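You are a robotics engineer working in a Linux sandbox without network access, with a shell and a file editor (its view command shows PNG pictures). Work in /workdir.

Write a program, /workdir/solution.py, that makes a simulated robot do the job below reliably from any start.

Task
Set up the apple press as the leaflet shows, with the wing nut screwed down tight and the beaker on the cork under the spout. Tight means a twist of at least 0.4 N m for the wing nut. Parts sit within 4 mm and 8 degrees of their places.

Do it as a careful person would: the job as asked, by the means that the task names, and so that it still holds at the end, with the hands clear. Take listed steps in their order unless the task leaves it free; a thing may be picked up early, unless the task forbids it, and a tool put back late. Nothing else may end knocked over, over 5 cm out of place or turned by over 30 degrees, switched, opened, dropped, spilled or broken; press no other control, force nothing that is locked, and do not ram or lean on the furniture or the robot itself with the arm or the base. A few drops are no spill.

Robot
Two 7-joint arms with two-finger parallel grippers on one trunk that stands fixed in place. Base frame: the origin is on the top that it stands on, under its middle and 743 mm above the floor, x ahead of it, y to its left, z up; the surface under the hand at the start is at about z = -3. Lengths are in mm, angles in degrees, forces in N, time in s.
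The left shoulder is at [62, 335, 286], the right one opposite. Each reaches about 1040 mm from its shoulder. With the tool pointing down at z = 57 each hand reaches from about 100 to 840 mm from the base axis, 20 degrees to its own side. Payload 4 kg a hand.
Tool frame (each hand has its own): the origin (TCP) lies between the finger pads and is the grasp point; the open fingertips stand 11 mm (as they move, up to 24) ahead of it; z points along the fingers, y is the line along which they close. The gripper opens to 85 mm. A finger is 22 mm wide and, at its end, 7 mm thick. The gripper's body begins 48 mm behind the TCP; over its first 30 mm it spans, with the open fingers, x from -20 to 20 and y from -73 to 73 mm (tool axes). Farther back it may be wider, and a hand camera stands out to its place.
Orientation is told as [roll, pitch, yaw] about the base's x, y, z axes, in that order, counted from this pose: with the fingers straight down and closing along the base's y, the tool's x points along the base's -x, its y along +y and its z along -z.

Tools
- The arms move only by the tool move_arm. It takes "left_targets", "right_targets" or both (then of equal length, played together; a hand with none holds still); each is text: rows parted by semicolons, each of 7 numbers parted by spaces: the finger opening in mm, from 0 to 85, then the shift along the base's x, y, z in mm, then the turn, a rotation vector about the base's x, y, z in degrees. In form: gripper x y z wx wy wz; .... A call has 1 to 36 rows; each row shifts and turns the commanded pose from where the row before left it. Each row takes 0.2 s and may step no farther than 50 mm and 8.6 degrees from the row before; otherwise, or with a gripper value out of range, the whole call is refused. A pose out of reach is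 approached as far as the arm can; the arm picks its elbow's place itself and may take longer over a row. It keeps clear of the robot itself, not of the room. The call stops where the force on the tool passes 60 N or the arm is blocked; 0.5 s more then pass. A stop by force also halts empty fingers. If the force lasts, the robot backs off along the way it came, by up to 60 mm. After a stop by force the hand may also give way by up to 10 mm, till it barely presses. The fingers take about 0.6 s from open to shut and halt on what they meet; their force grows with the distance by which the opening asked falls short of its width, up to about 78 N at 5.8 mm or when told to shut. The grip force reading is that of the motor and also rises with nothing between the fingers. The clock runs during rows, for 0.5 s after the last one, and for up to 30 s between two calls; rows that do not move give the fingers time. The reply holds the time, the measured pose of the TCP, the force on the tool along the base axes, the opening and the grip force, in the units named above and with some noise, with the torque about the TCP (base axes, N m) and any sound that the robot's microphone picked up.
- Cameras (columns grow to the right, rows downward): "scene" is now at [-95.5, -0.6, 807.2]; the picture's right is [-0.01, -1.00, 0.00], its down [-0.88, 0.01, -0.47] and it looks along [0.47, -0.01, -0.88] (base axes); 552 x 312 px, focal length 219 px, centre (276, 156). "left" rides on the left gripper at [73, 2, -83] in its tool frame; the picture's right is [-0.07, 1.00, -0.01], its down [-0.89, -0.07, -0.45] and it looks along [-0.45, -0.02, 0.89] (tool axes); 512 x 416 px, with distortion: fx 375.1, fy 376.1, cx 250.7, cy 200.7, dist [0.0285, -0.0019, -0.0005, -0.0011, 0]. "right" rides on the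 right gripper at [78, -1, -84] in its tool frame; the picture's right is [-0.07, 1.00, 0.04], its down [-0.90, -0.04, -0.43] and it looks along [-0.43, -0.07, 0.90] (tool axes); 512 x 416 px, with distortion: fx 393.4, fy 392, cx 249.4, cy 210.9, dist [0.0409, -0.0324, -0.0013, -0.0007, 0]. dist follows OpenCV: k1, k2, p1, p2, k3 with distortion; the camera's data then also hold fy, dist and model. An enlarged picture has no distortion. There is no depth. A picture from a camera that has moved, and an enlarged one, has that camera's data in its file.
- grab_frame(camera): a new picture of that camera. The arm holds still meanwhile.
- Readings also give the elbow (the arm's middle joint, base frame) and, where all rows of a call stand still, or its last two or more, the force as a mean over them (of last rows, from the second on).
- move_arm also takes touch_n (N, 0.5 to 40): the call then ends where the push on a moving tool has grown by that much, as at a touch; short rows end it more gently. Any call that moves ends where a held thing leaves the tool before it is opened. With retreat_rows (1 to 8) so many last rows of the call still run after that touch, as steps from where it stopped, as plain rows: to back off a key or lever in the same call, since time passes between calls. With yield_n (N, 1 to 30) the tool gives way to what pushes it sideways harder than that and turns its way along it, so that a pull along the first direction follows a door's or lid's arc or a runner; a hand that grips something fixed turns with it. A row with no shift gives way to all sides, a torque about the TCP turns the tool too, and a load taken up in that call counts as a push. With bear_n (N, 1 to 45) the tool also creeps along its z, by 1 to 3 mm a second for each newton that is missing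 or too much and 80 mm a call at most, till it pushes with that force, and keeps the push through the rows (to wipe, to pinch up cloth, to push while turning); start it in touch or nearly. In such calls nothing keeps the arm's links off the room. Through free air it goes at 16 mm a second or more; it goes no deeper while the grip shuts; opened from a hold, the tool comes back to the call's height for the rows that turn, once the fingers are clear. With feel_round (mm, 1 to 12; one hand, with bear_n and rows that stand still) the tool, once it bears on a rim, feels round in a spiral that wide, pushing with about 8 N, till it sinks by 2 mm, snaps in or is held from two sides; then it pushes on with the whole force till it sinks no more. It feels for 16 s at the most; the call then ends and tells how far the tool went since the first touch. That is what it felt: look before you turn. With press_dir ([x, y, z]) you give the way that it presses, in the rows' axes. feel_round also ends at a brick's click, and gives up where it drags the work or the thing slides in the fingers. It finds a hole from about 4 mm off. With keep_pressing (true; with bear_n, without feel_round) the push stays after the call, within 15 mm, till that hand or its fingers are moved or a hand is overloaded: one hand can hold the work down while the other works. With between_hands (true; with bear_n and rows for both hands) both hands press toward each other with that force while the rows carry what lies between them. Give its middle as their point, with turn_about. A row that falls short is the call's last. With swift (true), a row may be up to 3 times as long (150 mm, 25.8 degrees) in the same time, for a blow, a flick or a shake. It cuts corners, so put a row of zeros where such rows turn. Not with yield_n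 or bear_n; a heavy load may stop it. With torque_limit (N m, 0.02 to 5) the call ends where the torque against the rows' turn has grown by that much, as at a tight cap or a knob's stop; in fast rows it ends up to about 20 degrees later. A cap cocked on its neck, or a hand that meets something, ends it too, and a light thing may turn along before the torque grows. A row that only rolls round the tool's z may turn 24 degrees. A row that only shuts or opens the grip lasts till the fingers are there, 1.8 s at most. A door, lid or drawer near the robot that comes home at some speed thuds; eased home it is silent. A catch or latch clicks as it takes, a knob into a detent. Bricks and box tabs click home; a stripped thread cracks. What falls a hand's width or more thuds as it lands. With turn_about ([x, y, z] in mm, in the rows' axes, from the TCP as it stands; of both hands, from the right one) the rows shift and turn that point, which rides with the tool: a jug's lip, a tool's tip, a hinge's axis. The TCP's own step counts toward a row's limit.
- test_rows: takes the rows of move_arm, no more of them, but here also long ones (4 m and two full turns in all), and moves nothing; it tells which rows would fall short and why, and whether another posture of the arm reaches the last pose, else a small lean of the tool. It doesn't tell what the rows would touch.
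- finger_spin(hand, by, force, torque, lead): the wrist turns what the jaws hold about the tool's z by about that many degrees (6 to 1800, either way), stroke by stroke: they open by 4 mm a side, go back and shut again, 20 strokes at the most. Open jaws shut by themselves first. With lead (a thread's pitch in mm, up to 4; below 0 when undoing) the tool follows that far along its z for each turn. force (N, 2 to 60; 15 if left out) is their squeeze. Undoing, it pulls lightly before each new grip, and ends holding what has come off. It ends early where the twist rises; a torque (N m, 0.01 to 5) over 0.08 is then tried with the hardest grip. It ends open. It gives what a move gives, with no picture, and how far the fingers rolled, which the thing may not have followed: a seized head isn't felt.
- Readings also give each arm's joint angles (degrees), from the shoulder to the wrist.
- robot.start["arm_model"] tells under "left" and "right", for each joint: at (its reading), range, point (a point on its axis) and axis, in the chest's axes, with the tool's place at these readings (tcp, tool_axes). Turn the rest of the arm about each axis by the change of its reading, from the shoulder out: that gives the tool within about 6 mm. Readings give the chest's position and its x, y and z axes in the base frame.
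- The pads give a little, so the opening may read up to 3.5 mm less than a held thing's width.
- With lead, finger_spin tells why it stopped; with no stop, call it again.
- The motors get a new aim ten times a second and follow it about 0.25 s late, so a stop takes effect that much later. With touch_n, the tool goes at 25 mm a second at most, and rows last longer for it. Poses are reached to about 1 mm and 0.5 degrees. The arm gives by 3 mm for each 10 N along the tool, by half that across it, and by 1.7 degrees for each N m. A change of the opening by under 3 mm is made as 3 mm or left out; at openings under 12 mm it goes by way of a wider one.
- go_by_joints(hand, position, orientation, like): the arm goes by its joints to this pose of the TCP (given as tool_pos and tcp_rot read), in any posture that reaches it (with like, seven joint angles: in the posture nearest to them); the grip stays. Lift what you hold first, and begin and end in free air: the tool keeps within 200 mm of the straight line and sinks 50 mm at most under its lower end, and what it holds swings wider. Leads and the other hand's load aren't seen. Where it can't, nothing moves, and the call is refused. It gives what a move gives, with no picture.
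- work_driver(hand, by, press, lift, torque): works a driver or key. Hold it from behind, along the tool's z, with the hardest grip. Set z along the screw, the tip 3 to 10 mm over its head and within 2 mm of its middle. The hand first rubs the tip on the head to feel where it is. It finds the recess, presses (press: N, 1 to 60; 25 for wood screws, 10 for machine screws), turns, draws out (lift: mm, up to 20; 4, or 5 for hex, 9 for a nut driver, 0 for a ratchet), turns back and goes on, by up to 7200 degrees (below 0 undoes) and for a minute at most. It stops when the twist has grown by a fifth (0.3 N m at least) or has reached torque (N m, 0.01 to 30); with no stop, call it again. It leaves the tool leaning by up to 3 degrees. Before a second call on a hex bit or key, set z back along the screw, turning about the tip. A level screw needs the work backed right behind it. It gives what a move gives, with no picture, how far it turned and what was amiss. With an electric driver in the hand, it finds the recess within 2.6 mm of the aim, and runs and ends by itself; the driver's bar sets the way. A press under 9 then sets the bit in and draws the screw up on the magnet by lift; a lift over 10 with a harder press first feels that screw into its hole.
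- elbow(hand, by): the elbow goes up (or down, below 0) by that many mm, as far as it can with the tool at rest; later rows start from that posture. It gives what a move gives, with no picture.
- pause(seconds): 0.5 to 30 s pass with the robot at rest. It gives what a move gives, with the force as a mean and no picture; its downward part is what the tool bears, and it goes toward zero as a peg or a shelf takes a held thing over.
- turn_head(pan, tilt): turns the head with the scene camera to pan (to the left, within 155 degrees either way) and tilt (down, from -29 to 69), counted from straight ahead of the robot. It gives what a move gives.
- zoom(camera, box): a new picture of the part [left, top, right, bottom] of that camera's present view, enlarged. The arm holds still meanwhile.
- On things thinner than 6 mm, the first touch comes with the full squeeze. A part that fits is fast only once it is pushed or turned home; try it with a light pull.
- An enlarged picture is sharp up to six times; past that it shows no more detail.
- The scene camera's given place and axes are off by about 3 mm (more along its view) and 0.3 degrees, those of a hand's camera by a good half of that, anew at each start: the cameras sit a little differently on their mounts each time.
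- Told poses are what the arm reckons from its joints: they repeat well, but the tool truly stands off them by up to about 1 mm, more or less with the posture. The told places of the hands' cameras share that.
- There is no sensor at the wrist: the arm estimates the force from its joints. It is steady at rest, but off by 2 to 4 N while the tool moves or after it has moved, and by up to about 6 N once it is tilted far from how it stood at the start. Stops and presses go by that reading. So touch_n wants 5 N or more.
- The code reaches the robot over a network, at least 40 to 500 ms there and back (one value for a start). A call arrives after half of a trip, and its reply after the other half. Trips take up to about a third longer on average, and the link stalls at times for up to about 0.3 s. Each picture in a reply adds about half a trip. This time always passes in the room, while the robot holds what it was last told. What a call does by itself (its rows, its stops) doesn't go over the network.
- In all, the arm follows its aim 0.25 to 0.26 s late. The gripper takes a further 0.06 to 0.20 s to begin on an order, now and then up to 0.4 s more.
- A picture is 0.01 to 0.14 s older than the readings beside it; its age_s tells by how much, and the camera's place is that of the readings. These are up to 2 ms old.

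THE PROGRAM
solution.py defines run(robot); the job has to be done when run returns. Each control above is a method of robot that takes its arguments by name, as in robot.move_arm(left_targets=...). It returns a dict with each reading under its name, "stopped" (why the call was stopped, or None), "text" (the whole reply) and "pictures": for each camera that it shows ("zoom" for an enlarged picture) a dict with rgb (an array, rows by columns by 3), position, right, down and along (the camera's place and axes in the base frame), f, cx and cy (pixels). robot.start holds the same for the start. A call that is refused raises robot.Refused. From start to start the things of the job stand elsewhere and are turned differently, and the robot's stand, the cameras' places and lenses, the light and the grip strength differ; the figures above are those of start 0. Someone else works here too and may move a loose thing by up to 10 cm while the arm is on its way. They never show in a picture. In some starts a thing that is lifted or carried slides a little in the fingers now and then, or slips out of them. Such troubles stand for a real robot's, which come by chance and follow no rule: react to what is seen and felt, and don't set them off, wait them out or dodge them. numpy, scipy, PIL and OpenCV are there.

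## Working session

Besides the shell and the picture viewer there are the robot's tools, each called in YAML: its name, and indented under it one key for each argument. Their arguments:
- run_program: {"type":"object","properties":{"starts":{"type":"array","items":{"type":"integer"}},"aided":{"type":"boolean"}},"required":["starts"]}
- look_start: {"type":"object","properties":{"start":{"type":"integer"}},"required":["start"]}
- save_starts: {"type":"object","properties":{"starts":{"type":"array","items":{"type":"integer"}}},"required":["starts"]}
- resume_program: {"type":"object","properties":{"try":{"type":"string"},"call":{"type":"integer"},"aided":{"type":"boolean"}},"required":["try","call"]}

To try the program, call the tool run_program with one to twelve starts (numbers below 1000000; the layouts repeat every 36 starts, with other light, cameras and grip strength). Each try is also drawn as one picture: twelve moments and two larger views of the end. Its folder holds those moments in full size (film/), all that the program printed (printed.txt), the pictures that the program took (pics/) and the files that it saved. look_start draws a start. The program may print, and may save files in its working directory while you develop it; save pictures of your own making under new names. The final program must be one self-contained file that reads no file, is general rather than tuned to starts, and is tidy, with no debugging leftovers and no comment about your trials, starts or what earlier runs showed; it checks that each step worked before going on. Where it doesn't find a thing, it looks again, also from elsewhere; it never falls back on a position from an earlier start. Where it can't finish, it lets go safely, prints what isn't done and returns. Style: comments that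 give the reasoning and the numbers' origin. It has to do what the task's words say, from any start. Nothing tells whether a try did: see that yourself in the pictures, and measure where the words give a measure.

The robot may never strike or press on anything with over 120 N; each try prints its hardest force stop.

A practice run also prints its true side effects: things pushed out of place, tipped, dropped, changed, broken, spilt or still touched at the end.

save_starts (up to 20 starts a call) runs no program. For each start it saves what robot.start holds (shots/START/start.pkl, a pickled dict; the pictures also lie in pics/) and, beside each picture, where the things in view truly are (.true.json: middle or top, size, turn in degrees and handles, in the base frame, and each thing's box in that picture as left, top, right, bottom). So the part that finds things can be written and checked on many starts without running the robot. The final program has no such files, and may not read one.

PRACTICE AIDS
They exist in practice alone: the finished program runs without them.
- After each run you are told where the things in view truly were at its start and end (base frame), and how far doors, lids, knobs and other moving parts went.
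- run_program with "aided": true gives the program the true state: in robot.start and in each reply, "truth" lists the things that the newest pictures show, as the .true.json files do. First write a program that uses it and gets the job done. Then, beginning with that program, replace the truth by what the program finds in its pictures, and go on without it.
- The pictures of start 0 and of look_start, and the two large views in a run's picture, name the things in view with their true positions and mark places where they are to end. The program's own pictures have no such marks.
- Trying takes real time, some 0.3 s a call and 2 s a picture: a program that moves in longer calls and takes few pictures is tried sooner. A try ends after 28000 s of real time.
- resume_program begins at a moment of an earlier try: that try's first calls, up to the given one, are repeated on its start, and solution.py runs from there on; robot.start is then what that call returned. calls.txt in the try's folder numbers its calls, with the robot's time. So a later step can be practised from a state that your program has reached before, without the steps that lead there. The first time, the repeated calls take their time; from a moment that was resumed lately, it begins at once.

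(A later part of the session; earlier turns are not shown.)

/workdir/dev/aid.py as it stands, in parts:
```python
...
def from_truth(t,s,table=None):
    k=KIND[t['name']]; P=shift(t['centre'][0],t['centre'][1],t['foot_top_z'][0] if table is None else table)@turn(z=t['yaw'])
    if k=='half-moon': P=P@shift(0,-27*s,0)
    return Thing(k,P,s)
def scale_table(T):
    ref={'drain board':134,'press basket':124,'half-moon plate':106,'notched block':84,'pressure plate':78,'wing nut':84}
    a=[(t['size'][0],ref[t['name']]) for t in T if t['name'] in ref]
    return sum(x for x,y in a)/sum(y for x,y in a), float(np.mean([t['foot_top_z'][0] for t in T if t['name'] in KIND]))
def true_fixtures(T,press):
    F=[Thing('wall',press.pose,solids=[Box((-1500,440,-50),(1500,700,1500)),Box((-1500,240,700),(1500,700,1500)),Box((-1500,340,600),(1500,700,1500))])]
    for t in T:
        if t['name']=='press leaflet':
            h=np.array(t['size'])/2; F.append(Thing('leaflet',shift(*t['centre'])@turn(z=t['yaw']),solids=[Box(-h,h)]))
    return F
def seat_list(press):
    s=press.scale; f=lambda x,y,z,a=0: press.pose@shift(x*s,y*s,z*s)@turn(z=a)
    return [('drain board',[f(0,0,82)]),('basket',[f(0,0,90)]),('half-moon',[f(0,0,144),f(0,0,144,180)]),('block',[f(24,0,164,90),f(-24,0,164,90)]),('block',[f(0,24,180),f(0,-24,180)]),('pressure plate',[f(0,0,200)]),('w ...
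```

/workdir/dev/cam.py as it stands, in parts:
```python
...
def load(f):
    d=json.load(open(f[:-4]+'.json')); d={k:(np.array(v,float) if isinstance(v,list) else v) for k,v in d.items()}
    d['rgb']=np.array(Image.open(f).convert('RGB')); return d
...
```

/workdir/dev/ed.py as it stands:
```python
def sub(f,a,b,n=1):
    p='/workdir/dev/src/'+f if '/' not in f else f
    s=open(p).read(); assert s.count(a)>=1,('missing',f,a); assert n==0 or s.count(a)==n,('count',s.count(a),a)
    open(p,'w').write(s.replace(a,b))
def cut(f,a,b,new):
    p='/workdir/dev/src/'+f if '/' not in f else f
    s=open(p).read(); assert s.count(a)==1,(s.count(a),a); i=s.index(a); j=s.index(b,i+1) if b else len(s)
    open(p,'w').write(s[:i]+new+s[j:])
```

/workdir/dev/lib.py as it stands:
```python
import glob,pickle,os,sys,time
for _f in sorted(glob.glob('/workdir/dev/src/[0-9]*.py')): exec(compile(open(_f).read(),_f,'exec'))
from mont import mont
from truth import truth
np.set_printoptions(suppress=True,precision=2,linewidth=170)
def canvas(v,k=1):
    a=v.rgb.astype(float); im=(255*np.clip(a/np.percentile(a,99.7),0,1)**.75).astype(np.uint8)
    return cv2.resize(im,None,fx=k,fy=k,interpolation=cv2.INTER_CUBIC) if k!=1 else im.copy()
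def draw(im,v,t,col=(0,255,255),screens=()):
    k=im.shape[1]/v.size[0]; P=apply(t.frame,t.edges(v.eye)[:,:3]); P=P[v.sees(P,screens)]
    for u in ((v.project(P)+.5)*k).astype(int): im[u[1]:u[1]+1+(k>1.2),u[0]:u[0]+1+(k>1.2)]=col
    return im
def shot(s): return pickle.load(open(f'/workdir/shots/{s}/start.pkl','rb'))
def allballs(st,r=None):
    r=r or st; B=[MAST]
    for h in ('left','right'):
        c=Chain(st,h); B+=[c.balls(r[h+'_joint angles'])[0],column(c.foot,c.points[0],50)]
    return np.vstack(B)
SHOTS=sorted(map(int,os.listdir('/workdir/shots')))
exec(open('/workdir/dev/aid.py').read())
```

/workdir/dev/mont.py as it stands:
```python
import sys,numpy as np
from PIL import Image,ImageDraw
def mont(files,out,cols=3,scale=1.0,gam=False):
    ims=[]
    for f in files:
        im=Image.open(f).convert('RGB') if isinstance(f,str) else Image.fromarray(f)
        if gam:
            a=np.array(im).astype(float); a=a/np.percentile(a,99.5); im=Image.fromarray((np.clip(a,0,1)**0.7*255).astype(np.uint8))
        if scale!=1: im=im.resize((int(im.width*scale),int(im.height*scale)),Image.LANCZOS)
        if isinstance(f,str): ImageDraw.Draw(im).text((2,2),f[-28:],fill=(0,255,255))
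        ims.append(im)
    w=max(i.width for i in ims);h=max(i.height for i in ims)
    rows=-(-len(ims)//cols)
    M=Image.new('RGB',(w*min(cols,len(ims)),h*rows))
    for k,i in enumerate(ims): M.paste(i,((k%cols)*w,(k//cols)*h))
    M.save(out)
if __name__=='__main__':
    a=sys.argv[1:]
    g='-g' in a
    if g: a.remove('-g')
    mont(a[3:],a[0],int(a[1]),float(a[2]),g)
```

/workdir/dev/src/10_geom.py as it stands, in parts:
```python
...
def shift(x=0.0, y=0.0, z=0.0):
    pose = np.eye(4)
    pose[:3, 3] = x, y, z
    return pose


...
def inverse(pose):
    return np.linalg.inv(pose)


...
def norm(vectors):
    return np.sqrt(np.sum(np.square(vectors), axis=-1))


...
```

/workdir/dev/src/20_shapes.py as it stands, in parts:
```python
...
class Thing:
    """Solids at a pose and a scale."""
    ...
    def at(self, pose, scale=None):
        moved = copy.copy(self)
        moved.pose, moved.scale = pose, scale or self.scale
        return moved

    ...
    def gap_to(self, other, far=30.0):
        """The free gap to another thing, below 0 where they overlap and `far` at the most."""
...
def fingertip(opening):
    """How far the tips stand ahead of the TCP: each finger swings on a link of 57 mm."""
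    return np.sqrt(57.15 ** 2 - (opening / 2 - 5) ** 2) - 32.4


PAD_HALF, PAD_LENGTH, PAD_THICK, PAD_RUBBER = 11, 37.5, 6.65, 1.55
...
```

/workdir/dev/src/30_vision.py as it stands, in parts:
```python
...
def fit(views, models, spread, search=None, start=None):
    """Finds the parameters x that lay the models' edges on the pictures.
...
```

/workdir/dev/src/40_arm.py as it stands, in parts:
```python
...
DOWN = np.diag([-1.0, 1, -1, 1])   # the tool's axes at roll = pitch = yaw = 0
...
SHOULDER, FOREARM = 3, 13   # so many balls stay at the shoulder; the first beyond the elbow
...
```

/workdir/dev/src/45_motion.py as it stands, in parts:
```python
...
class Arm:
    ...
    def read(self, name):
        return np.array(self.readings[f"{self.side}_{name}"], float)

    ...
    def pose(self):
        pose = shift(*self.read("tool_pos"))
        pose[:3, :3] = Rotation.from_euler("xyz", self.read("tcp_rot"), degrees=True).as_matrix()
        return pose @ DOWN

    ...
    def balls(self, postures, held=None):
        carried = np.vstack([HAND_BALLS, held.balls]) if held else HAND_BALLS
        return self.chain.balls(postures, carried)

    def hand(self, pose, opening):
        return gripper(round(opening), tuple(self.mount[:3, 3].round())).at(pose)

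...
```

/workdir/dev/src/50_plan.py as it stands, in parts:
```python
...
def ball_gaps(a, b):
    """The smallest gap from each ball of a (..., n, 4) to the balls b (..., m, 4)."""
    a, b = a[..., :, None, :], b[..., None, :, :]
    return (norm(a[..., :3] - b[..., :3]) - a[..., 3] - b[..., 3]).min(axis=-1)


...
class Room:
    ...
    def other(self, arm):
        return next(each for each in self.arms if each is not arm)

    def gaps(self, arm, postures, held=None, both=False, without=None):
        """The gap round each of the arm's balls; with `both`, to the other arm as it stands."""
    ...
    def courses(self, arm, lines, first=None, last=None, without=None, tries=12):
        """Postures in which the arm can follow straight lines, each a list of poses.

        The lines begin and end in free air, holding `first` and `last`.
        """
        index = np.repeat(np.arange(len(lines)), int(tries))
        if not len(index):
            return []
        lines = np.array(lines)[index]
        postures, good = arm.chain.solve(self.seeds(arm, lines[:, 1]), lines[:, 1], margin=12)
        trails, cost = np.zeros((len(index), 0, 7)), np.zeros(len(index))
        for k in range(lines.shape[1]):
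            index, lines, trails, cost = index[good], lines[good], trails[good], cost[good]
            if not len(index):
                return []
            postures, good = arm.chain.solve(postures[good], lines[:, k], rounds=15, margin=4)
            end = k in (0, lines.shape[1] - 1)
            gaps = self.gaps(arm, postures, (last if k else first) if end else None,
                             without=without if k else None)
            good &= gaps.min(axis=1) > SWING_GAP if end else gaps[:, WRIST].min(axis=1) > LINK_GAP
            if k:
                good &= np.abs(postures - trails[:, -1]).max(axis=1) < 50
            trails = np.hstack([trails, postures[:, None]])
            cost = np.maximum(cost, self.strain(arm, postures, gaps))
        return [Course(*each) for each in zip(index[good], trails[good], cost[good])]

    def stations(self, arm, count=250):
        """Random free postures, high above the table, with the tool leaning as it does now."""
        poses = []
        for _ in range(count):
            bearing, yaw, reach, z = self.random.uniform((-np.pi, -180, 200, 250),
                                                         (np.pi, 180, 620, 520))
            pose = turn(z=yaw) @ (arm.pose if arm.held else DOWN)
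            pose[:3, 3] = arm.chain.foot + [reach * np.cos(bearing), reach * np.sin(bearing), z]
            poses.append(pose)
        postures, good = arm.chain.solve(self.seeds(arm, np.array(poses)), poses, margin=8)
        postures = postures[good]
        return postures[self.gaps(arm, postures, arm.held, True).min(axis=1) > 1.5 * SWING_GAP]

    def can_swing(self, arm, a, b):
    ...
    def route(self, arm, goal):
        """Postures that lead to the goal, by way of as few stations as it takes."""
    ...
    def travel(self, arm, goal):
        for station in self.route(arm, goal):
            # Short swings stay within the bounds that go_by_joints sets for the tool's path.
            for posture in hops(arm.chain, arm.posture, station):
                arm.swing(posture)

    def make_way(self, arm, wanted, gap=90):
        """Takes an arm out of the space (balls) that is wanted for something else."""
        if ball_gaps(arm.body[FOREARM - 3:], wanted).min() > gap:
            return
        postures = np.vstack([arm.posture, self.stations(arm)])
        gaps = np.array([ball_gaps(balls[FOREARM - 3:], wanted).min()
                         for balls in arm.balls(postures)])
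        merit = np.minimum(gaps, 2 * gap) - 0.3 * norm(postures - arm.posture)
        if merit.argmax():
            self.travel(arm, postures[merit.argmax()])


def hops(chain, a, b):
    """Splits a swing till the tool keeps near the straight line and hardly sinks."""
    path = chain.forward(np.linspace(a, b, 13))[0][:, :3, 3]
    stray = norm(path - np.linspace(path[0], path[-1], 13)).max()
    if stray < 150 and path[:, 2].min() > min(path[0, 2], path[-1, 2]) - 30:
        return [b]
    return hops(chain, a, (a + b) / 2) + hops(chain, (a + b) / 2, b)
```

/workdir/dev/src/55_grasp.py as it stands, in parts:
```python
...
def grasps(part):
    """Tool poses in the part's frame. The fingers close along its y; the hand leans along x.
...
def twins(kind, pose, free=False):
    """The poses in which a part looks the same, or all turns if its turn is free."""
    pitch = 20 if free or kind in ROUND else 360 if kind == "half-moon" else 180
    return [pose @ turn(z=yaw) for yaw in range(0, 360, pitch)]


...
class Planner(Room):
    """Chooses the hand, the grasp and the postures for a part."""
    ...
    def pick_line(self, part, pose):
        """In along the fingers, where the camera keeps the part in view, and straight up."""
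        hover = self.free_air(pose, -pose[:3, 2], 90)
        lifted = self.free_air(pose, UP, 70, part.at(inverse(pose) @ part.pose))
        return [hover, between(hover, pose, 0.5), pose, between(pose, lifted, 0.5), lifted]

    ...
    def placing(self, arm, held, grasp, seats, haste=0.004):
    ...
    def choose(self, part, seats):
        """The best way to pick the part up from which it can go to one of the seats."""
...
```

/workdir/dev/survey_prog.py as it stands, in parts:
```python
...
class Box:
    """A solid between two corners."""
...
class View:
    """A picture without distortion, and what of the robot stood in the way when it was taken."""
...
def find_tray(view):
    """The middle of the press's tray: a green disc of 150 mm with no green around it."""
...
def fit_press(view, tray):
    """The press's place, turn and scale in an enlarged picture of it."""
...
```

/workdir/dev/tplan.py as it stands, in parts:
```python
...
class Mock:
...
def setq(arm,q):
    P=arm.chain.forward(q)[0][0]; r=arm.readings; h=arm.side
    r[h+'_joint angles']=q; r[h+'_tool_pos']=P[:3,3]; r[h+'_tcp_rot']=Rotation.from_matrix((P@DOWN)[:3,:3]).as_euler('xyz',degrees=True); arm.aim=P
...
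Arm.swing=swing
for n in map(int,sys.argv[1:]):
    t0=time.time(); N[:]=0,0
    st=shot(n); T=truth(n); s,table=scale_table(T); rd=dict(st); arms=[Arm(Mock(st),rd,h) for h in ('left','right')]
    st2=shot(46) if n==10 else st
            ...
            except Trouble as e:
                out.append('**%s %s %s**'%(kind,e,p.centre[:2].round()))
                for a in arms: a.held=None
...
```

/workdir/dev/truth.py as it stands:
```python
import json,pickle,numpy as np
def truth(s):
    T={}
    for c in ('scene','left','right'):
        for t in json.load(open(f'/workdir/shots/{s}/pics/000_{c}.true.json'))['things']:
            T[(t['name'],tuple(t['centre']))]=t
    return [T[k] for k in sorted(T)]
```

```bash
cd /workdir/dev && python3 - <<'E'
s=open('tplan.py').read()
i=s.index('for n in map')
open('mock.py','w').write(s[:i]+'''def setup(n):
    st=shot(n); T=truth(n); s,table=scale_table(T); rd=dict(st); arms=[Arm(Mock(st),rd,h) for h in ('left','right')]
    st2=shot(46) if n==10 else st
    v=View('scene',st2['pictures']['scene'],balls=allballs(st2)); press,_=fit_press(v,find_tray(v)); press.pose[2,3]=table; press.scale=s
    R=Planner(arms); R.press=press; R.fixtures=true_fixtures(T,press); R.loose=[from_truth(t,s,table) for t in T if t['name'] in KIND]
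    return R,arms,press,s
''')
a=s.index('    st=shot(n)'); b=s.index('    out=[]')
open('tplan.py','w').write('from mock import *\n'+s[i:a]+'    R,arms,press,s=setup(n)\n'+s[b:])
E
cat > t.py <<'E'
from mock import *
R,arms,press,s=setup(0); S=dict(seat_list(press))
p=[x for x in R.loose if x.kind=='wing nut'][0]; g=grasps(p)[0]
for a in arms:
    lines=[R.pick_line(p.at(P),P@g.pose) for P in twins(p.kind,p.pose)]
    print([[x[:3,3].round() for x in l] for l in lines])
    c=R.courses(a,lines,last=p.at(inverse(g.pose)),without=p,tries=90); print(len(c))
    h=a.hand(lines[0][2],g.wide); print([(t.kind,round(h.gap_to(t),1)) for t in R.things])
    print(R.placing(a,p.at(inverse(g.pose)),g,S['wing nut']))
    st=R.stations(a); print(len(st), np.mean([R.can_swing(a,a.posture,q) for q in st]))
E
python3 t.py
```

```text
[[array([ 300., -200.,  115.]), array([ 300., -200.,   70.]), array([ 300., -200.,   25.]), array([ 300., -200.,   60.]), array([ 300., -200.,   95.])], [array([ 300., -200.,  115.]), array([ 300., -200.,   70.]), array([ 300., -200.,   25.]), array([ 300., -200.,   60.]), array([ 300., -200.,   95.])]]
140
[('trunk', 30.0), ('press', np.float64(0.0)), ('wall', 30.0), ('drain board', 30.0), ('beaker', 30.0), ('half-moon', 30.0), ('half-moon', 30.0), ('block', 30.0), ('block', 30.0), ('block', 30.0), ('block', 30.0), ('basket', 30.0), ('pressure plate', 30.0), ('wing nut', np.float64(11.2))]
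Line(arm=<lib.Arm object at 0x7f1f937efcb0>, grasp=Grasp(pose=array([[-1.  ,  0.  ,  0.  ,  0.  ],
       [ 0.  ,  1.  ,  0.  ,  0.  ],
       [ 0.  ,  0.  , -1.  , 28.28],
       [ 0.  ,  0.  ,  0.  ,  1.  ]]), width=24.68388429752066, wide=46.68388429752066, cost=0.0), poses=[array([[ -0.91,   0.41,   0.  , 340.78],
       [  0.41,   0.91,   0.  ,  -7.38],
       [  0.  ,   0.  ,  -1.  , 308.82],
       [  0.  ,   0.  ,   0.  ,   1.  ]]), array([[ -0.91,   0.41,   0.  , 340.78],
       [  0.41,   0.91,   0.  ,  -7.38],
       [  0.  ,   0.  ,  -1.  , 281.93],
       [  0.  ,   0.  ,   0.  ,   1.  ]]), array([[ -0.91,   0.41,   0.  , 340.78],
       [  0.41,   0.91,   0.  ,  -7.38],
       [  0.  ,   0.  ,  -1.  , 255.03],
       [  0.  ,   0.  ,   0.  ,   1.  ]]), array([[ -0.91,   0.41,   0.  , 340.78],
       [  0.41,   0.91,   0.  ,  -7.38],
       [  0.  ,   0.  ,  -1.  , 300.03],
       [  0.  ,   0.  ,   0.  ,   1.  ]]), array([[ -0.91,   0.41,   0.  , 340.78],
       [  0.41,   0.91,   0.  ,  -7.38],
       [  0.  ,   0.  ,  -1.  , 345.03],
       [  0.  ,   0.  ,   0.  ,   1.  ]])], postures=array([[ 38.27,  19.28, -16.72,  83.62,   5.58,  77.91, 148.73],
       [ 38.28,  20.23, -16.62,  87.35,   5.94,  73.28, 148.36],
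       [ 38.37,  21.47, -16.47,  90.76,   6.4 ,  68.7 , 147.92],
       [ 38.25,  19.56, -16.71,  84.88,   5.69,  76.39, 148.61],
       [ 38.4 ,  18.47, -16.81,  78.06,   5.29,  84.24, 149.08]]), cost=np.float64(0.12967569897377842))
101 0.7524752475247525
[[array([ 300., -200.,  115.]), array([ 300., -200.,   70.]), array([ 300., -200.,   25.]), array([ 300., -200.,   60.]), array([ 300., -200.,   95.])], [array([ 300., -200.,  115.]), array([ 300., -200.,   70.]), array([ 300., -200.,   25.]), array([ 300., -200.,   60.]), array([ 300., -200.,   95.])]]
0
[('trunk', 30.0), ('press', np.float64(0.0)), ('wall', 30.0), ('drain board', 30.0), ('beaker', 30.0), ('half-moon', 30.0), ('half-moon', 30.0), ('block', 30.0), ('block', 30.0), ('block', 30.0), ('block', 30.0), ('basket', 30.0), ('pressure plate', 30.0), ('wing nut', np.float64(11.2))]
Line(arm=<lib.Arm object at 0x7f1f92ddfb10>, grasp=Grasp(pose=array([[-1.  ,  0.  ,  0.  ,  0.  ],
       [ 0.  ,  1.  ,  0.  ,  0.  ],
       [ 0.  ,  0.  , -1.  , 28.28],
       [ 0.  ,  0.  ,  0.  ,  1.  ]]), width=24.68388429752066, wide=46.68388429752066, cost=0.0), poses=[array([[ -0.96,  -0.28,   0.  , 340.78],
       [ -0.28,   0.96,   0.  ,  -7.38],
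       [  0.  ,   0.  ,  -1.  , 308.82],
       [  0.  ,   0.  ,   0.  ,   1.  ]]), array([[ -0.96,  -0.28,   0.  , 340.78],
       [ -0.28,   0.96,   0.  ,  -7.38],
       [  0.  ,   0.  ,  -1.  , 281.93],
       [  0.  ,   0.  ,   0.  ,   1.  ]]), array([[ -0.96,  -0.28,   0.  , 340.78],
       [ -0.28,   0.96,   0.  ,  -7.38],
       [  0.  ,   0.  ,  -1.  , 255.03],
       [  0.  ,   0.  ,   0.  ,   1.  ]]), array([[ -0.96,  -0.28,   0.  , 340.78],
       [ -0.28,   0.96,   0.  ,  -7.38],
       [  0.  ,   0.  ,  -1.  , 300.03],
       [  0.  ,   0.  ,   0.  ,   1.  ]]), array([[ -0.96,  -0.28,   0.  , 340.78],
       [ -0.28,   0.96,   0.  ,  -7.38],
       [  0.  ,   0.  ,  -1.  , 345.03],
       [  0.  ,   0.  ,   0.  ,   1.  ]])], postures=array([[ 46.92,  16.87,  -2.57,  86.08,   0.77,  77.07, 146.44],
       [ 46.9 ,  17.84,  -2.59,  89.8 ,   0.84,  72.38, 146.37],
       [ 46.9 ,  19.09,  -2.6 ,  93.21,   0.92,  67.73, 146.29],
       [ 46.91,  17.15,  -2.58,  87.34,   0.79,  75.53, 146.42],
       [ 46.98,  16.03,  -2.52,  80.55,   0.7 ,  83.44, 146.52]]), cost=np.float64(0.12019392016640361))
115 0.8521739130434782
```

```bash
cd /workdir/dev && python3 - <<'E'
from ed import *
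sub('50_plan.py','lines[:, 1], margin=12)','lines[:, 1], margin=5)')
sub('50_plan.py','rounds=15, margin=4)','rounds=15)')
E
cat > t.py <<'E'
from mock import *
R,arms,press,s=setup(0); S=dict(seat_list(press))
p=[x for x in R.loose if x.kind=='basket'][0]
L=R.choose(p,S['basket']); a=L.arm; print(a.side,L.postures,L.cost)
R.travel(a,L.postures[0]); setq(a,L.postures[-1]); a.held=p.at(inverse(L.grasp.pose)); R.loose.remove(p)
M=R.placing(a,a.held,L.grasp,S['basket']); print(M.postures, a.held.balls)
R.make_way(R.other(a),a.balls(M.postures).reshape(-1,4))
print(R.gaps(a,M.postures[0],a.held,True))
st=R.stations(a); print(len(st), np.mean([R.can_swing(a,a.posture,q) for q in st]), np.mean([R.can_swing(a,M.postures[0],q) for q in st]))
print(R.route(a,M.postures[0]))
E
python3 t.py
```

```text
right [[ 64.31  56.04  14.6   61.1  -46.08  89.03 -49.22]
 [ 66.8   57.08  13.87  65.93 -47.31  83.27 -47.33]
 [ 69.16  58.71  12.93  69.65 -48.9   77.87 -45.65]
 [ 69.45  53.74  13.67  68.07 -47.54  82.84 -49.95]
 [ 69.54  49.6   14.23  64.74 -46.52  88.46 -54.78]] 1.3440597336996312
[[ 40.76  20.83  30.03  82.04 -48.72  91.97 -71.7 ]
 [ 39.93  26.44  28.6   95.59 -52.24  79.52 -57.8 ]
 [ 37.47  36.25  25.54 103.77 -59.72  69.36 -42.98]
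 [ 35.08  33.33  27.4  101.09 -55.7   74.55 -45.35]
 [ 32.5   30.99  28.97  97.55 -52.34  80.17 -47.45]] [[ 11.38  96.7   93.93   2.02]
 [-31.34  96.7   43.02   2.02]
 [  4.49  74.94  99.71  18.01]
 [-34.98  74.94  52.68  19.36]
 [  4.14  36.99 100.    19.87]
 [-35.32  36.99  52.97  20.89]
 [ 11.38  13.43  93.93   2.02]
 [-31.34  13.43  43.02   2.02]
 [ 27.47 104.24  80.43  19.26]
 [-11.89 104.24  33.52  21.34]
 [ 30.85  69.97  77.59  31.33]
 [ -3.08  69.97  37.15  34.09]
 [ 30.85  40.16  77.59  31.33]
 [ -3.08  40.16  37.15  34.09]
 [ 27.47   5.89  80.43  19.26]
 [-11.89   5.89  33.52  21.34]
 [ 56.88 104.24  55.74  19.26]
 [ 17.52 104.24   8.83  21.34]
 [ 54.13  70.76  58.05  30.18]
 [ 20.09  70.76  17.49  32.98]
 [ 54.06  40.94  58.11  31.34]
 [ 20.13  40.94  17.67  34.1 ]
 [ 56.88   5.89  55.74  19.26]
 [ 17.52   5.89   8.83  21.34]
 [ 72.97  96.7   42.24   2.02]
 [ 30.26  96.7   -8.67   2.02]
 [ 79.86  74.94  36.46  18.01]
 [ 40.4   74.94 -10.57  19.36]
 [ 80.21  36.99  36.17  19.87]
 [ 40.75  36.99 -10.86  20.89]
 [ 72.97  13.43  42.24   2.02]
 [ 30.26  13.43  -8.67   2.02]]
[[80.   80.   80.   80.   80.   80.   80.   80.   80.   80.   80.   80.   80.   80.   80.   80.   80.   80.   80.   80.   80.   80.   80.   80.   80.   80.   80.
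  80.   80.   80.   80.   80.   80.   71.31 80.   69.33 59.54 80.   79.27 69.91 80.   45.45 80.   45.45 80.   69.91 80.   69.91 80.   46.85 80.   45.44 80.   69.91
  80.   80.   80.   71.31 80.   69.33 80.   80.   80.  ]]
81 0.0 0.5432098765432098Traceback (most recent call last):
  File "/workdir/dev/t.py", line 10, in <module>
    print(R.route(a,M.postures[0]))
          ~~~~~~~^^^^^^^^^^^^^^^^^
  File "/workdir/dev/src/50_plan.py", line 160, in route
    raise Trouble(f"no free way for the {arm.side} arm")
lib.Trouble: no free way for the right arm
```

```bash
cd /workdir/dev && python3 - <<'E'
from ed import *
sub('/workdir/dev/tplan.py',"""                out.append('**""","""                if 'free way' in str(e) and os.environ.get('DBG'):
                    tb=e.__traceback__
                    while tb.tb_next: tb=tb.tb_next; print(tb.tb_frame.f_code.co_name)
                    l=tb.tb_frame.f_locals; b=l['arm']; print(b.side,b.held,b.posture,l['goal'],len(l['nodes']),len(l['free']),(l['lengths'][:2]==0).sum(1),(l['lengths']==0).sum())
                    print(R.gaps(b,[b.posture,l['goal']],b.held,True).round())
                out.append('**""")
E
DBG=1 python3 tplan.py 0
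```

```text
make_way
travel
route
left None [84.36 44.92 16.13 76.74 18.54 83.81 47.58] [135.97  25.88 -28.41  71.01  12.02  85.96  -4.39] 124 37 [64 38] 1200
[[80. 80. 80. 80. 80. 80. 80. 80. 80. 80. 80. 80. 80. 80. 80. 80. 80. 80. 75. 80. 80. 34. 34. 60. 60. 79. 80. 80. 80. 80. 80.]
 [80. 80. 80. 80. 80. 80. 80. 80. 80. 80. 80. 80. 80. 80. 80. 80. 80. 80. 80. 80. 80. 80. 80. 80. 80. 80. 80. 80. 80. 80. 80.]]
travel
route
left None [158.01  28.51  15.51  66.5   -7.34  85.91  60.26] [  72.95   57.94   41.69   75.97  -82.64   40.61 -106.36] 141 31 [45 32] 1200
[[80. 80. 80. 80. 80. 80. 80. 80. 80. 80. 80. 80. 80. 80. 80. 80. 80. 80. 80. 80. 80. 80. 80. 80. 80. 80. 80. 80. 80. 80. 80.]
 [80. 80. 80. 80. 80. 80. 80. 80. 80. 80. 80. 80. 80. 80. 80. 80. 80. 80. 80. 80. 80. 69. 74. 80. 80. 80. 80. 80. 80. 80. 80.]]
travel
route
left None [158.01  28.51  15.51  66.5   -7.34  85.91  60.26] [  8.05  55.29  51.94  94.7  -49.59  94.49   1.77] 91 23 [46 24] 1200
[[80. 80. 80. 80. 80. 80. 80. 80. 80. 80. 80. 80. 80. 80. 80. 80. 80. 80. 80. 80. 80. 80. 80. 80. 80. 80. 80. 80. 80. 80. 80.]
 [80. 80. 80. 80. 80. 80. 80. 80. 80. 80. 80. 80. 80. 80. 80. 80. 80. 80. 80. 80. 80. 70. 70. 80. 80. 80. 80. 80. 80. 80. 80.]]
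0 dra:l0.0/0.5 **basket no free way for the left arm [120. 182.]** hal:r0.5/2.4 **half-moon no free way for the left arm [ 509. -394.]** blo:r0.5/1.3 **block no free way for the left arm [393. 276.]** blo:r0.5/1.8 blo:r0.5/1.3 pre:l0.0/0.6 **wing nut noplan [ 300. -200.]** bea:l0.0/0.3 hops 38 98 s; cpu 19
```

```bash
cd /workdir/dev && python3 - <<'E'
from ed import *
cut('50_plan.py','    def make_way(','def hops(','''    def make_way(self, arm, wanted, gap=90):
        """Takes an arm to its own half of the table, clear of the space (balls) that is wanted."""
        def merit(posture):
            balls = arm.balls(posture)[0, FOREARM - 3:]
            inward = (balls[:, 1] * np.sign(arm.chain.foot[1])).min()
            return min(ball_gaps(balls, wanted).min(), inward - 140, 2 * gap)

        if merit(arm.posture) < gap:
            postures = sorted(self.stations(arm),
                              key=lambda each: 0.3 * norm(each - arm.posture) - merit(each))
            near = [each for each in postures[:8] if self.can_swing(arm, arm.posture, each)]
            for posture in (near or postures)[:1]:
                self.travel(arm, posture)


''')
sub('50_plan.py','''self.random.uniform((-np.pi, -180, 200, 250),
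                                                         (np.pi, 180, 620, 520))''','''self.random.uniform((-2.2, -180, 200, 250),
                                                         (2.2, 180, 560, 520))''')
E
(python3 tplan.py $(seq 0 17) > o1.txt 2>&1 &  python3 tplan.py $(seq 18 35) > o2.txt 2>&1; wait); cat o1.txt o2.txt
```

```text
0 dra:l0.0/0.5 bas:r0.5/1.1 hal:r0.5/1.9 hal:r0.5/1.9 blo:r0.5/1.0 blo:l0.5/1.4 blo:r0.5/1.4 blo:r0.5/1.3 pre:l0.0/0.3 **wing nut noplan [ 300. -200.]** bea:l0.0/0.4 hops 45 102 s; cpu 12
1 dra:l0.0/0.5 bas:r0.5/1.3 hal:l0.5/3.2 hal:r0.5/4.6 **block noplan [ -24. -255.]** blo:l0.5/2.5 blo:r0.5/6.4 blo:l0.5/3.4 pre:l0.0/0.4 **wing nut noplan [ 186. -289.]** bea:l0.0/0.6 hops 50 129 s; cpu 15
2 dra:l0.0/0.6 bas:r0.5/1.1 hal:r1.0/4.1 hal:r0.5/1.8 **block noplan [ 101. -220.]** blo:l0.0/6.4 blo:r0.5/1.2 blo:l0.0/4.6 pre:l0.0/0.5 win:r0.0/0.5 bea:l0.0/0.3 hops 47 119 s; cpu 12
3 dra:l0.0/0.5 bas:r0.5/1.2 hal:r0.0/2.1 **half-moon noplan [ 509. -110.]** blo:r0.5/1.1 blo:r0.0/2.4 blo:r0.5/1.2 blo:r0.5/1.2 pre:l0.5/0.8 **wing nut noplan [ 136. -296.]** bea:l0.0/0.4 hops 35 88 s; cpu 11
4 dra:l0.0/0.4 bas:l0.5/0.7 hal:r0.5/2.1 hal? blo:r0.5/1.6 **block noplan [ 290. -190.]** **block noplan [ 374. -114.]** blo:r0.5/1.3 pre:l0.0/2.0 win:l0.0/0.2 bea:r0.0/0.6 hops 36 78 s; cpu 10
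5 dra:l0.0/0.5 bas:l0.5/0.6 **half-moon no free way for the right arm [ 80. 207.]** hal:l0.0/1.4 blo:l0.0/1.3 blo:r0.5/1.4 blo:r0.0/1.4 blo:r0.0/1.5 pre:r0.0/0.5 **wing nut noplan [  60. -206.]** bea:r0.0/0.4 hops 33 81 s; cpu 11
6 dra:r0.0/0.5 bas:r0.5/1.0 hal:l0.5/2.1 hal:l0.5/2.3 blo:r0.5/1.4 blo:l0.5/1.5 blo:r0.5/1.3 blo:r0.5/1.2 pre:r0.0/0.6 win:r0.0/0.2 bea:l0.0/0.4 hops 44 118 s; cpu 11
7 dra:l0.0/0.8 bas:r0.5/1.8 hal:l0.5/1.6 hal:l1.0/5.4 blo:r0.0/2.9 blo:r0.5/1.0 **block noplan [292. -18.]** blo:l0.5/1.2 pre:l0.0/0.2 **wing nut noplan [286. 387.]** bea:r0.0/0.3 hops 34 87 s; cpu 10
8 dra:l0.0/0.9 bas:r0.5/1.5 hal:l0.0/2.1 hal:l0.0/2.2 blo:l0.0/1.5 blo:r0.0/1.6 blo:r0.0/1.9 blo:l0.0/4.6 pre:l0.0/0.4 win:l0.0/3.2 bea:r0.0/0.6 hops 50 120 s; cpu 11
9 dra:l0.0/0.5 bas:r0.0/0.5 hal:l0.0/1.1 hal:r0.0/0.5 blo:r0.0/0.5 blo:r0.0/0.5 blo:r1.0/2.2 blo:l0.0/0.9 pre:l0.0/0.3 win:l0.0/0.4 bea:r0.0/0.2 hops 44 130 s; cpu 8
10 dra:l0.0/2.4 bas:l0.5/1.8 hal:l0.5/1.8 **half-moon noplace [456. 815.]** blo:l0.0/2.3 blo:l0.0/1.5 blo:r1.0/3.1 **block noplan [379.  -9.]** pre:l0.0/1.0 win:l0.0/1.3 bea:l0.0/0.8 hops 34 80 s; cpu 9
11 **drain board no free way for the left arm [340. 266.]** **basket no free way for the left arm [ 415. -216.]** **half-moon noplan [ 76. 144.]** **half-moon noplan [140.  -9.]** blo:r1.0/3.8 blo:r0.0/0.9 **block no free way for the left arm [ 766. -214.]** **block noplan [924.  32.]** pre:l0.0/1.4 win:l0.0/1.5 **beaker no free way for the left arm [727. -67.]** hops 29 80 s; cpu 8
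12 dra:l0.0/0.8 bas:l0.0/1.7 hal:l0.0/1.3 **half-moon noplan [ 414. -276.]** blo:l1.5/3.2 blo:r0.5/1.8 blo:l0.0/1.2 blo? pre:r0.0/0.6 **wing nut noplan [143. 272.]** bea:r0.0/1.3 hops 30 103 s; cpu 8
13 dra:l0.0/0.5 bas:r0.5/1.1 hal:r0.5/1.9 hal:l0.5/2.4 blo:l0.5/1.6 blo:r0.5/1.1 blo:r0.5/1.4 blo:l0.5/1.5 pre:l0.0/1.4 win:l0.0/0.6 bea:l0.0/0.4 hops 50 126 s; cpu 13
14 dra:l0.0/0.6 bas:r0.5/1.1 hal:r0.5/2.0 hal:l0.5/2.0 blo:r0.5/1.9 blo:r0.0/2.4 blo:r0.5/1.5 blo:l0.5/1.9 pre:l0.0/1.4 win:r0.0/0.3 bea:l0.0/0.4 hops 53 138 s; cpu 13
15 dra:r0.0/0.5 bas:r0.0/1.7 **half-moon noplan [  53. -454.]** hal:r0.0/1.0 blo:r0.0/0.9 blo:r0.5/2.5 blo:r0.0/0.7 blo:r0.0/1.0 pre:l0.0/0.3 win:l0.0/0.7 bea:r1.0/2.3 hops 31 79 s; cpu 9
16 dra:l0.0/1.0 bas:l0.5/0.9 hal:r0.5/2.1 hal:r0.5/2.4 blo:r0.0/2.9 blo:r0.5/2.3 blo:r0.5/1.1 blo:r0.5/1.2 pre:r0.0/1.0 win:l0.0/0.5 bea:l0.0/0.3 hops 49 125 s; cpu 11
17 dra:r0.0/0.5 bas:l0.5/1.1 hal:l0.0/1.6 hal:l0.0/1.8 blo:r0.0/1.7 blo:l0.0/1.6 blo:l0.0/1.4 blo? pre:r0.0/0.4 **wing nut noplan [ 276. -237.]** bea:l0.0/0.6 hops 42 119 s; cpu 9
18 dra:l0.0/0.8 bas:r0.0/0.9 hal:l0.0/0.4 hal:r0.0/0.8 blo:l0.0/0.9 blo:l0.0/2.9 blo:l1.0/3.1 blo:r0.0/0.7 pre:r0.5/1.0 **wing nut noplan [256. 428.]** bea:r0.0/0.2 hops 42 135 s; cpu 8
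19 dra:r0.0/0.6 bas:r0.5/1.0 hal:l0.5/2.0 **half-moon noplan [ 466. -142.]** blo:l0.5/0.9 blo:l1.0/4.6 blo:r0.5/1.2 blo:r0.0/5.2 pre:l0.0/0.3 **wing nut noplan [ 236. -172.]** bea:r0.0/0.4 hops 35 91 s; cpu 12
20 dra:l0.0/0.7 bas:l0.5/0.7 hal:l0.5/4.9 hal:r0.5/4.7 blo:l0.5/1.5 blo:r0.5/1.4 blo:l0.5/3.3 **block noplan [ 401. -103.]** pre:r0.0/0.6 **wing nut noplan [ 275. -396.]** bea:l0.0/0.6 hops 48 119 s; cpu 13
21 dra:l0.0/0.7 bas:l0.0/1.3 hal:l0.0/0.9 **half-moon no free way for the right arm [351. 169.]** blo:r0.0/1.0 blo:r0.0/0.8 blo:r0.0/1.2 blo:l0.5/1.8 pre:l0.0/0.3 win:l0.0/0.3 bea:r0.0/1.1 hops 45 111 s; cpu 9
22 dra:l0.0/0.4 bas:l0.0/0.6 hal:l0.0/2.3 hal:l0.0/1.1 blo:l0.0/0.5 blo:r0.0/0.5 blo:r0.0/1.5 blo:r0.0/0.6 pre:l0.5/1.0 win:r0.0/0.3 bea:l0.0/0.4 hops 47 107 s; cpu 7
23 dra:l0.0/0.5 bas:l0.0/1.5 hal:l0.0/1.0 hal:l0.0/2.0 **block noplan [  99. -180.]** blo:l0.0/1.1 blo:l0.0/1.2 **block noplan [429. -41.]** pre:l0.5/0.9 win:l0.0/0.4 bea:l0.0/0.3 hops 29 63 s; cpu 8
24 dra:l0.0/0.5 bas:r0.0/1.4 hal:l0.0/0.5 hal:l0.0/0.5 **block no free way for the left arm [  25. -190.]** **block noplan [101. -90.]** blo:l0.0/0.4 blo:r0.0/0.6 pre:l0.5/0.9 win:l0.0/1.4 bea:r0.5/1.5 hops 35 83 s; cpu 10
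25 dra:l0.0/0.5 bas:r0.5/1.1 hal:l0.5/2.6 hal:l0.5/4.1 **block noplan [  34. -120.]** blo:l0.5/2.1 blo:r0.5/1.9 **block noplan [479. -21.]** pre:l0.0/0.3 **wing nut noplan [188. 352.]** bea:l0.0/0.4 hops 34 87 s; cpu 11
26 dra:l0.0/0.6 bas:r0.5/1.2 hal:r0.5/2.0 hal:r0.5/1.8 **block noplan [ 101. -222.]** blo:r0.5/1.6 **block noplan [ 317. -563.]** **block noplan [ 351. -409.]** pre:l0.0/0.4 **wing nut noplan [ 175. -436.]** bea:r0.5/2.6 hops 30 74 s; cpu 11
27 dra:l0.0/0.5 bas:r0.0/0.8 hal:r0.0/0.8 **half-moon noplan [428. 489.]** blo:l0.0/0.7 **block noplan [ 371. -317.]** blo:r0.0/0.4 blo:r0.0/0.7 pre:l0.0/0.4 win:r0.0/0.3 bea:r0.0/0.3 hops 38 101 s; cpu 7
28 dra:l0.0/0.5 bas:r0.5/1.2 hal:l0.5/2.9 hal:l1.0/5.2 blo:r0.5/1.7 **block no free way for the right arm [ 308. -409.]** blo:r0.5/1.2 blo:r0.5/2.4 pre:l0.0/0.2 win:r0.0/0.3 bea:r0.0/0.8 hops 46 100 s; cpu 14
29 dra:l0.0/0.4 bas:l0.0/0.1 hal:l0.0/0.6 hal:l0.0/0.9 blo:l0.0/1.4 blo:l0.0/0.6 blo:l0.0/0.4 blo:r0.0/0.9 pre:l0.0/0.2 **wing nut noplan [143. 102.]** bea:l0.0/0.5 hops 35 80 s; cpu 6
30 dra:l0.0/0.5 bas:r0.5/1.2 hal:r0.5/2.2 hal:l0.0/2.9 blo:r0.5/2.2 **block noplan [ 156. -276.]** blo:r0.5/1.6 **block noplan [417. -89.]** pre:l0.0/0.4 win:l0.0/2.0 bea:r0.0/0.5 hops 37 93 s; cpu 12
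31 **drain board no free way for the left arm [363. 211.]** bas:r0.0/0.6 **half-moon noplan [  13. -119.]** **half-moon no free way for the right arm [195.  22.]** **block noplan [506.  63.]** **block no free way for the left arm [650.  34.]** blo:r0.0/0.3 **block noplan [783.  13.]** pre:r0.0/1.5 **wing nut noplan [906. -31.]** bea:r0.0/0.4 hops 16 51 s; cpu 9
32 dra:l0.0/0.8 bas:r0.5/1.5 hal:r0.0/3.0 hal:l0.5/2.5 blo:l1.0/3.9 blo:r0.0/2.3 blo:l0.5/1.9 blo:l0.5/1.6 pre:l0.0/0.9 **wing nut noplan [180. 334.]** bea:r0.0/1.8 hops 45 135 s; cpu 12
33 dra:r0.0/0.5 bas:l0.5/1.2 hal:l0.0/1.9 hal:r0.5/1.9 blo:r0.5/1.2 blo:r0.5/1.3 blo:r0.0/2.4 blo? pre:r0.0/0.4 win:r0.0/0.4 **beaker noplan [ 163. -327.]** hops 31 70 s; cpu 10
34 dra:l0.0/0.6 **basket noplan [ 49. 480.]** hal:l0.0/0.5 hal:l0.0/1.9 blo:l0.0/0.7 blo:l0.0/0.8 **block no free way for the right arm [280.  51.]** **block noplan [396. 121.]** pre:l0.0/0.5 win:l0.0/0.6 **beaker noplan [ 93. 223.]** hops 32 76 s; cpu 10
35 dra:l0.0/0.8 bas:l0.0/1.0 hal:l0.0/0.8 hal:l0.0/0.5 blo:r0.0/0.8 **block no free way for the left arm [ 181. -132.]** blo:l0.0/0.7 blo:r0.0/2.2 pre:l0.0/0.3 **wing nut noplan [168. 217.]** bea:l0.0/0.3 hops 49 178 s; cpu 9
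```

```bash
cd /workdir/dev && cat >> src/30_vision.py <<'E'


def pads(width):
    """The finger pads, each a black rubber on a grey plate."""
    tip, y = fingertip(width), width / 2
    return [Box((-PAD_HALF, side * (y + a), tip - PAD_LENGTH), (PAD_HALF, side * (y + b), tip))
            for side in (-1, 1) for a, b in ((0, PAD_RUBBER), (PAD_RUBBER, PAD_THICK))]


def fit_pads(view, tool, width):
    """How far a hand's camera is from its told place (tool axes), by where it sees the pads."""
    def finger(side, solids):
        thing = Thing("hand", tool, solids=solids)
        return lambda x, view: thing.at(tool @ shift(x[0], x[1] + side * x[3], x[2]))

    solids = pads(width)
    result = fit([view], [(finger(-1, solids[:2]), ()), (finger(1, solids[2:]), ())],
                 (2, 2, 3, 0.3))
    return -result.x[:3], result
E
cat > t.py <<'E'
from lib import *
ims=[]
for n in range(12):
    L=pickle.load(open(f'../runs/011_start{n}/log.pkl','rb'))
    for name,c,p,r in L['pics']:
        if name=='pads':
            T=shift(*r[c+'_tool_pos']); T[:3,:3]=Rotation.from_euler('xyz',r[c+'_tcp_rot'],degrees=True).as_matrix(); T=T@DOWN; w=r[c+'_gripper_width']
            t0=time.time(); e,res=fit_pads(View(c,p),T,w); print(n,c,w,e,res.x[3].round(2),round(res.support,2),round(time.time()-t0,2))
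            v=View(c,p,T[:3,:3]@e); ims.append(draw(canvas(v,1.25),v,Thing('hand',T,solids=pads(w))))
mont(ims[:12],'v.png',4,0.7)
E
python3 t.py
```

```text
0 left 30.1 [ 1.39 -0.44 -1.24] -0.08 0.91 0.05
0 right 30.7 [-0.45 -1.39  3.57] 0.15 0.94 0.05
1 left 30.0 [ 1.4   2.25 -0.88] -0.03 0.92 0.04
1 right 30.5 [0.18 1.69 1.06] 0.12 0.91 0.04
2 left 30.0 [ 0.8  -0.12 -5.25] 0.01 0.91 0.04
2 right 29.6 [0.68 1.45 1.38] 0.18 0.92 0.04
3 left 30.0 [ 0.77  0.32 -1.2 ] 0.01 0.91 0.04
3 right 30.8 [-0.82  1.51  2.21] 0.09 0.91 0.04
4 left 30.0 [0.91 1.15 1.29] 0.11 0.93 0.04
4 right 29.5 [0.35 0.07 1.09] 0.09 0.91 0.04
5 left 30.0 [ 0.43  1.65 -0.02] 0.11 0.94 0.04
5 right 30.4 [ 0.82  2.81 -1.14] 0.09 0.94 0.04
6 left 29.7 [-0.55 -1.    1.08] 0.22 0.92 0.04
6 right 29.7 [-0.02  0.32  2.8 ] 0.14 0.93 0.04
7 left 29.9 [ 2.33  1.04 -0.7 ] 0.06 0.93 0.04
7 right 30.4 [-0.52  1.37  1.03] 0.17 0.92 0.04
8 left 29.9 [-1.06  1.45  0.72] 0.13 0.94 0.04
8 right 30.2 [ 1.7   0.93 -0.16] 0.21 0.93 0.04
9 left 30.4 [-0.12  0.87 -4.25] -0.04 0.96 0.04
9 right 30.0 [-0.07  2.68  4.7 ] 0.13 0.93 0.04
10 left 30.0 [-2.72  2.51 -0.57] 0.19 0.94 0.04
10 right 30.4 [ 0.03  2.59 -0.3 ] 0.02 0.97 0.04
11 left 30.1 [ 0.66 -0.66 -4.4 ] -0.05 0.89 0.04
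11 right 30.7 [2.09 1.11 2.04] 0.07 0.92 0.04
```

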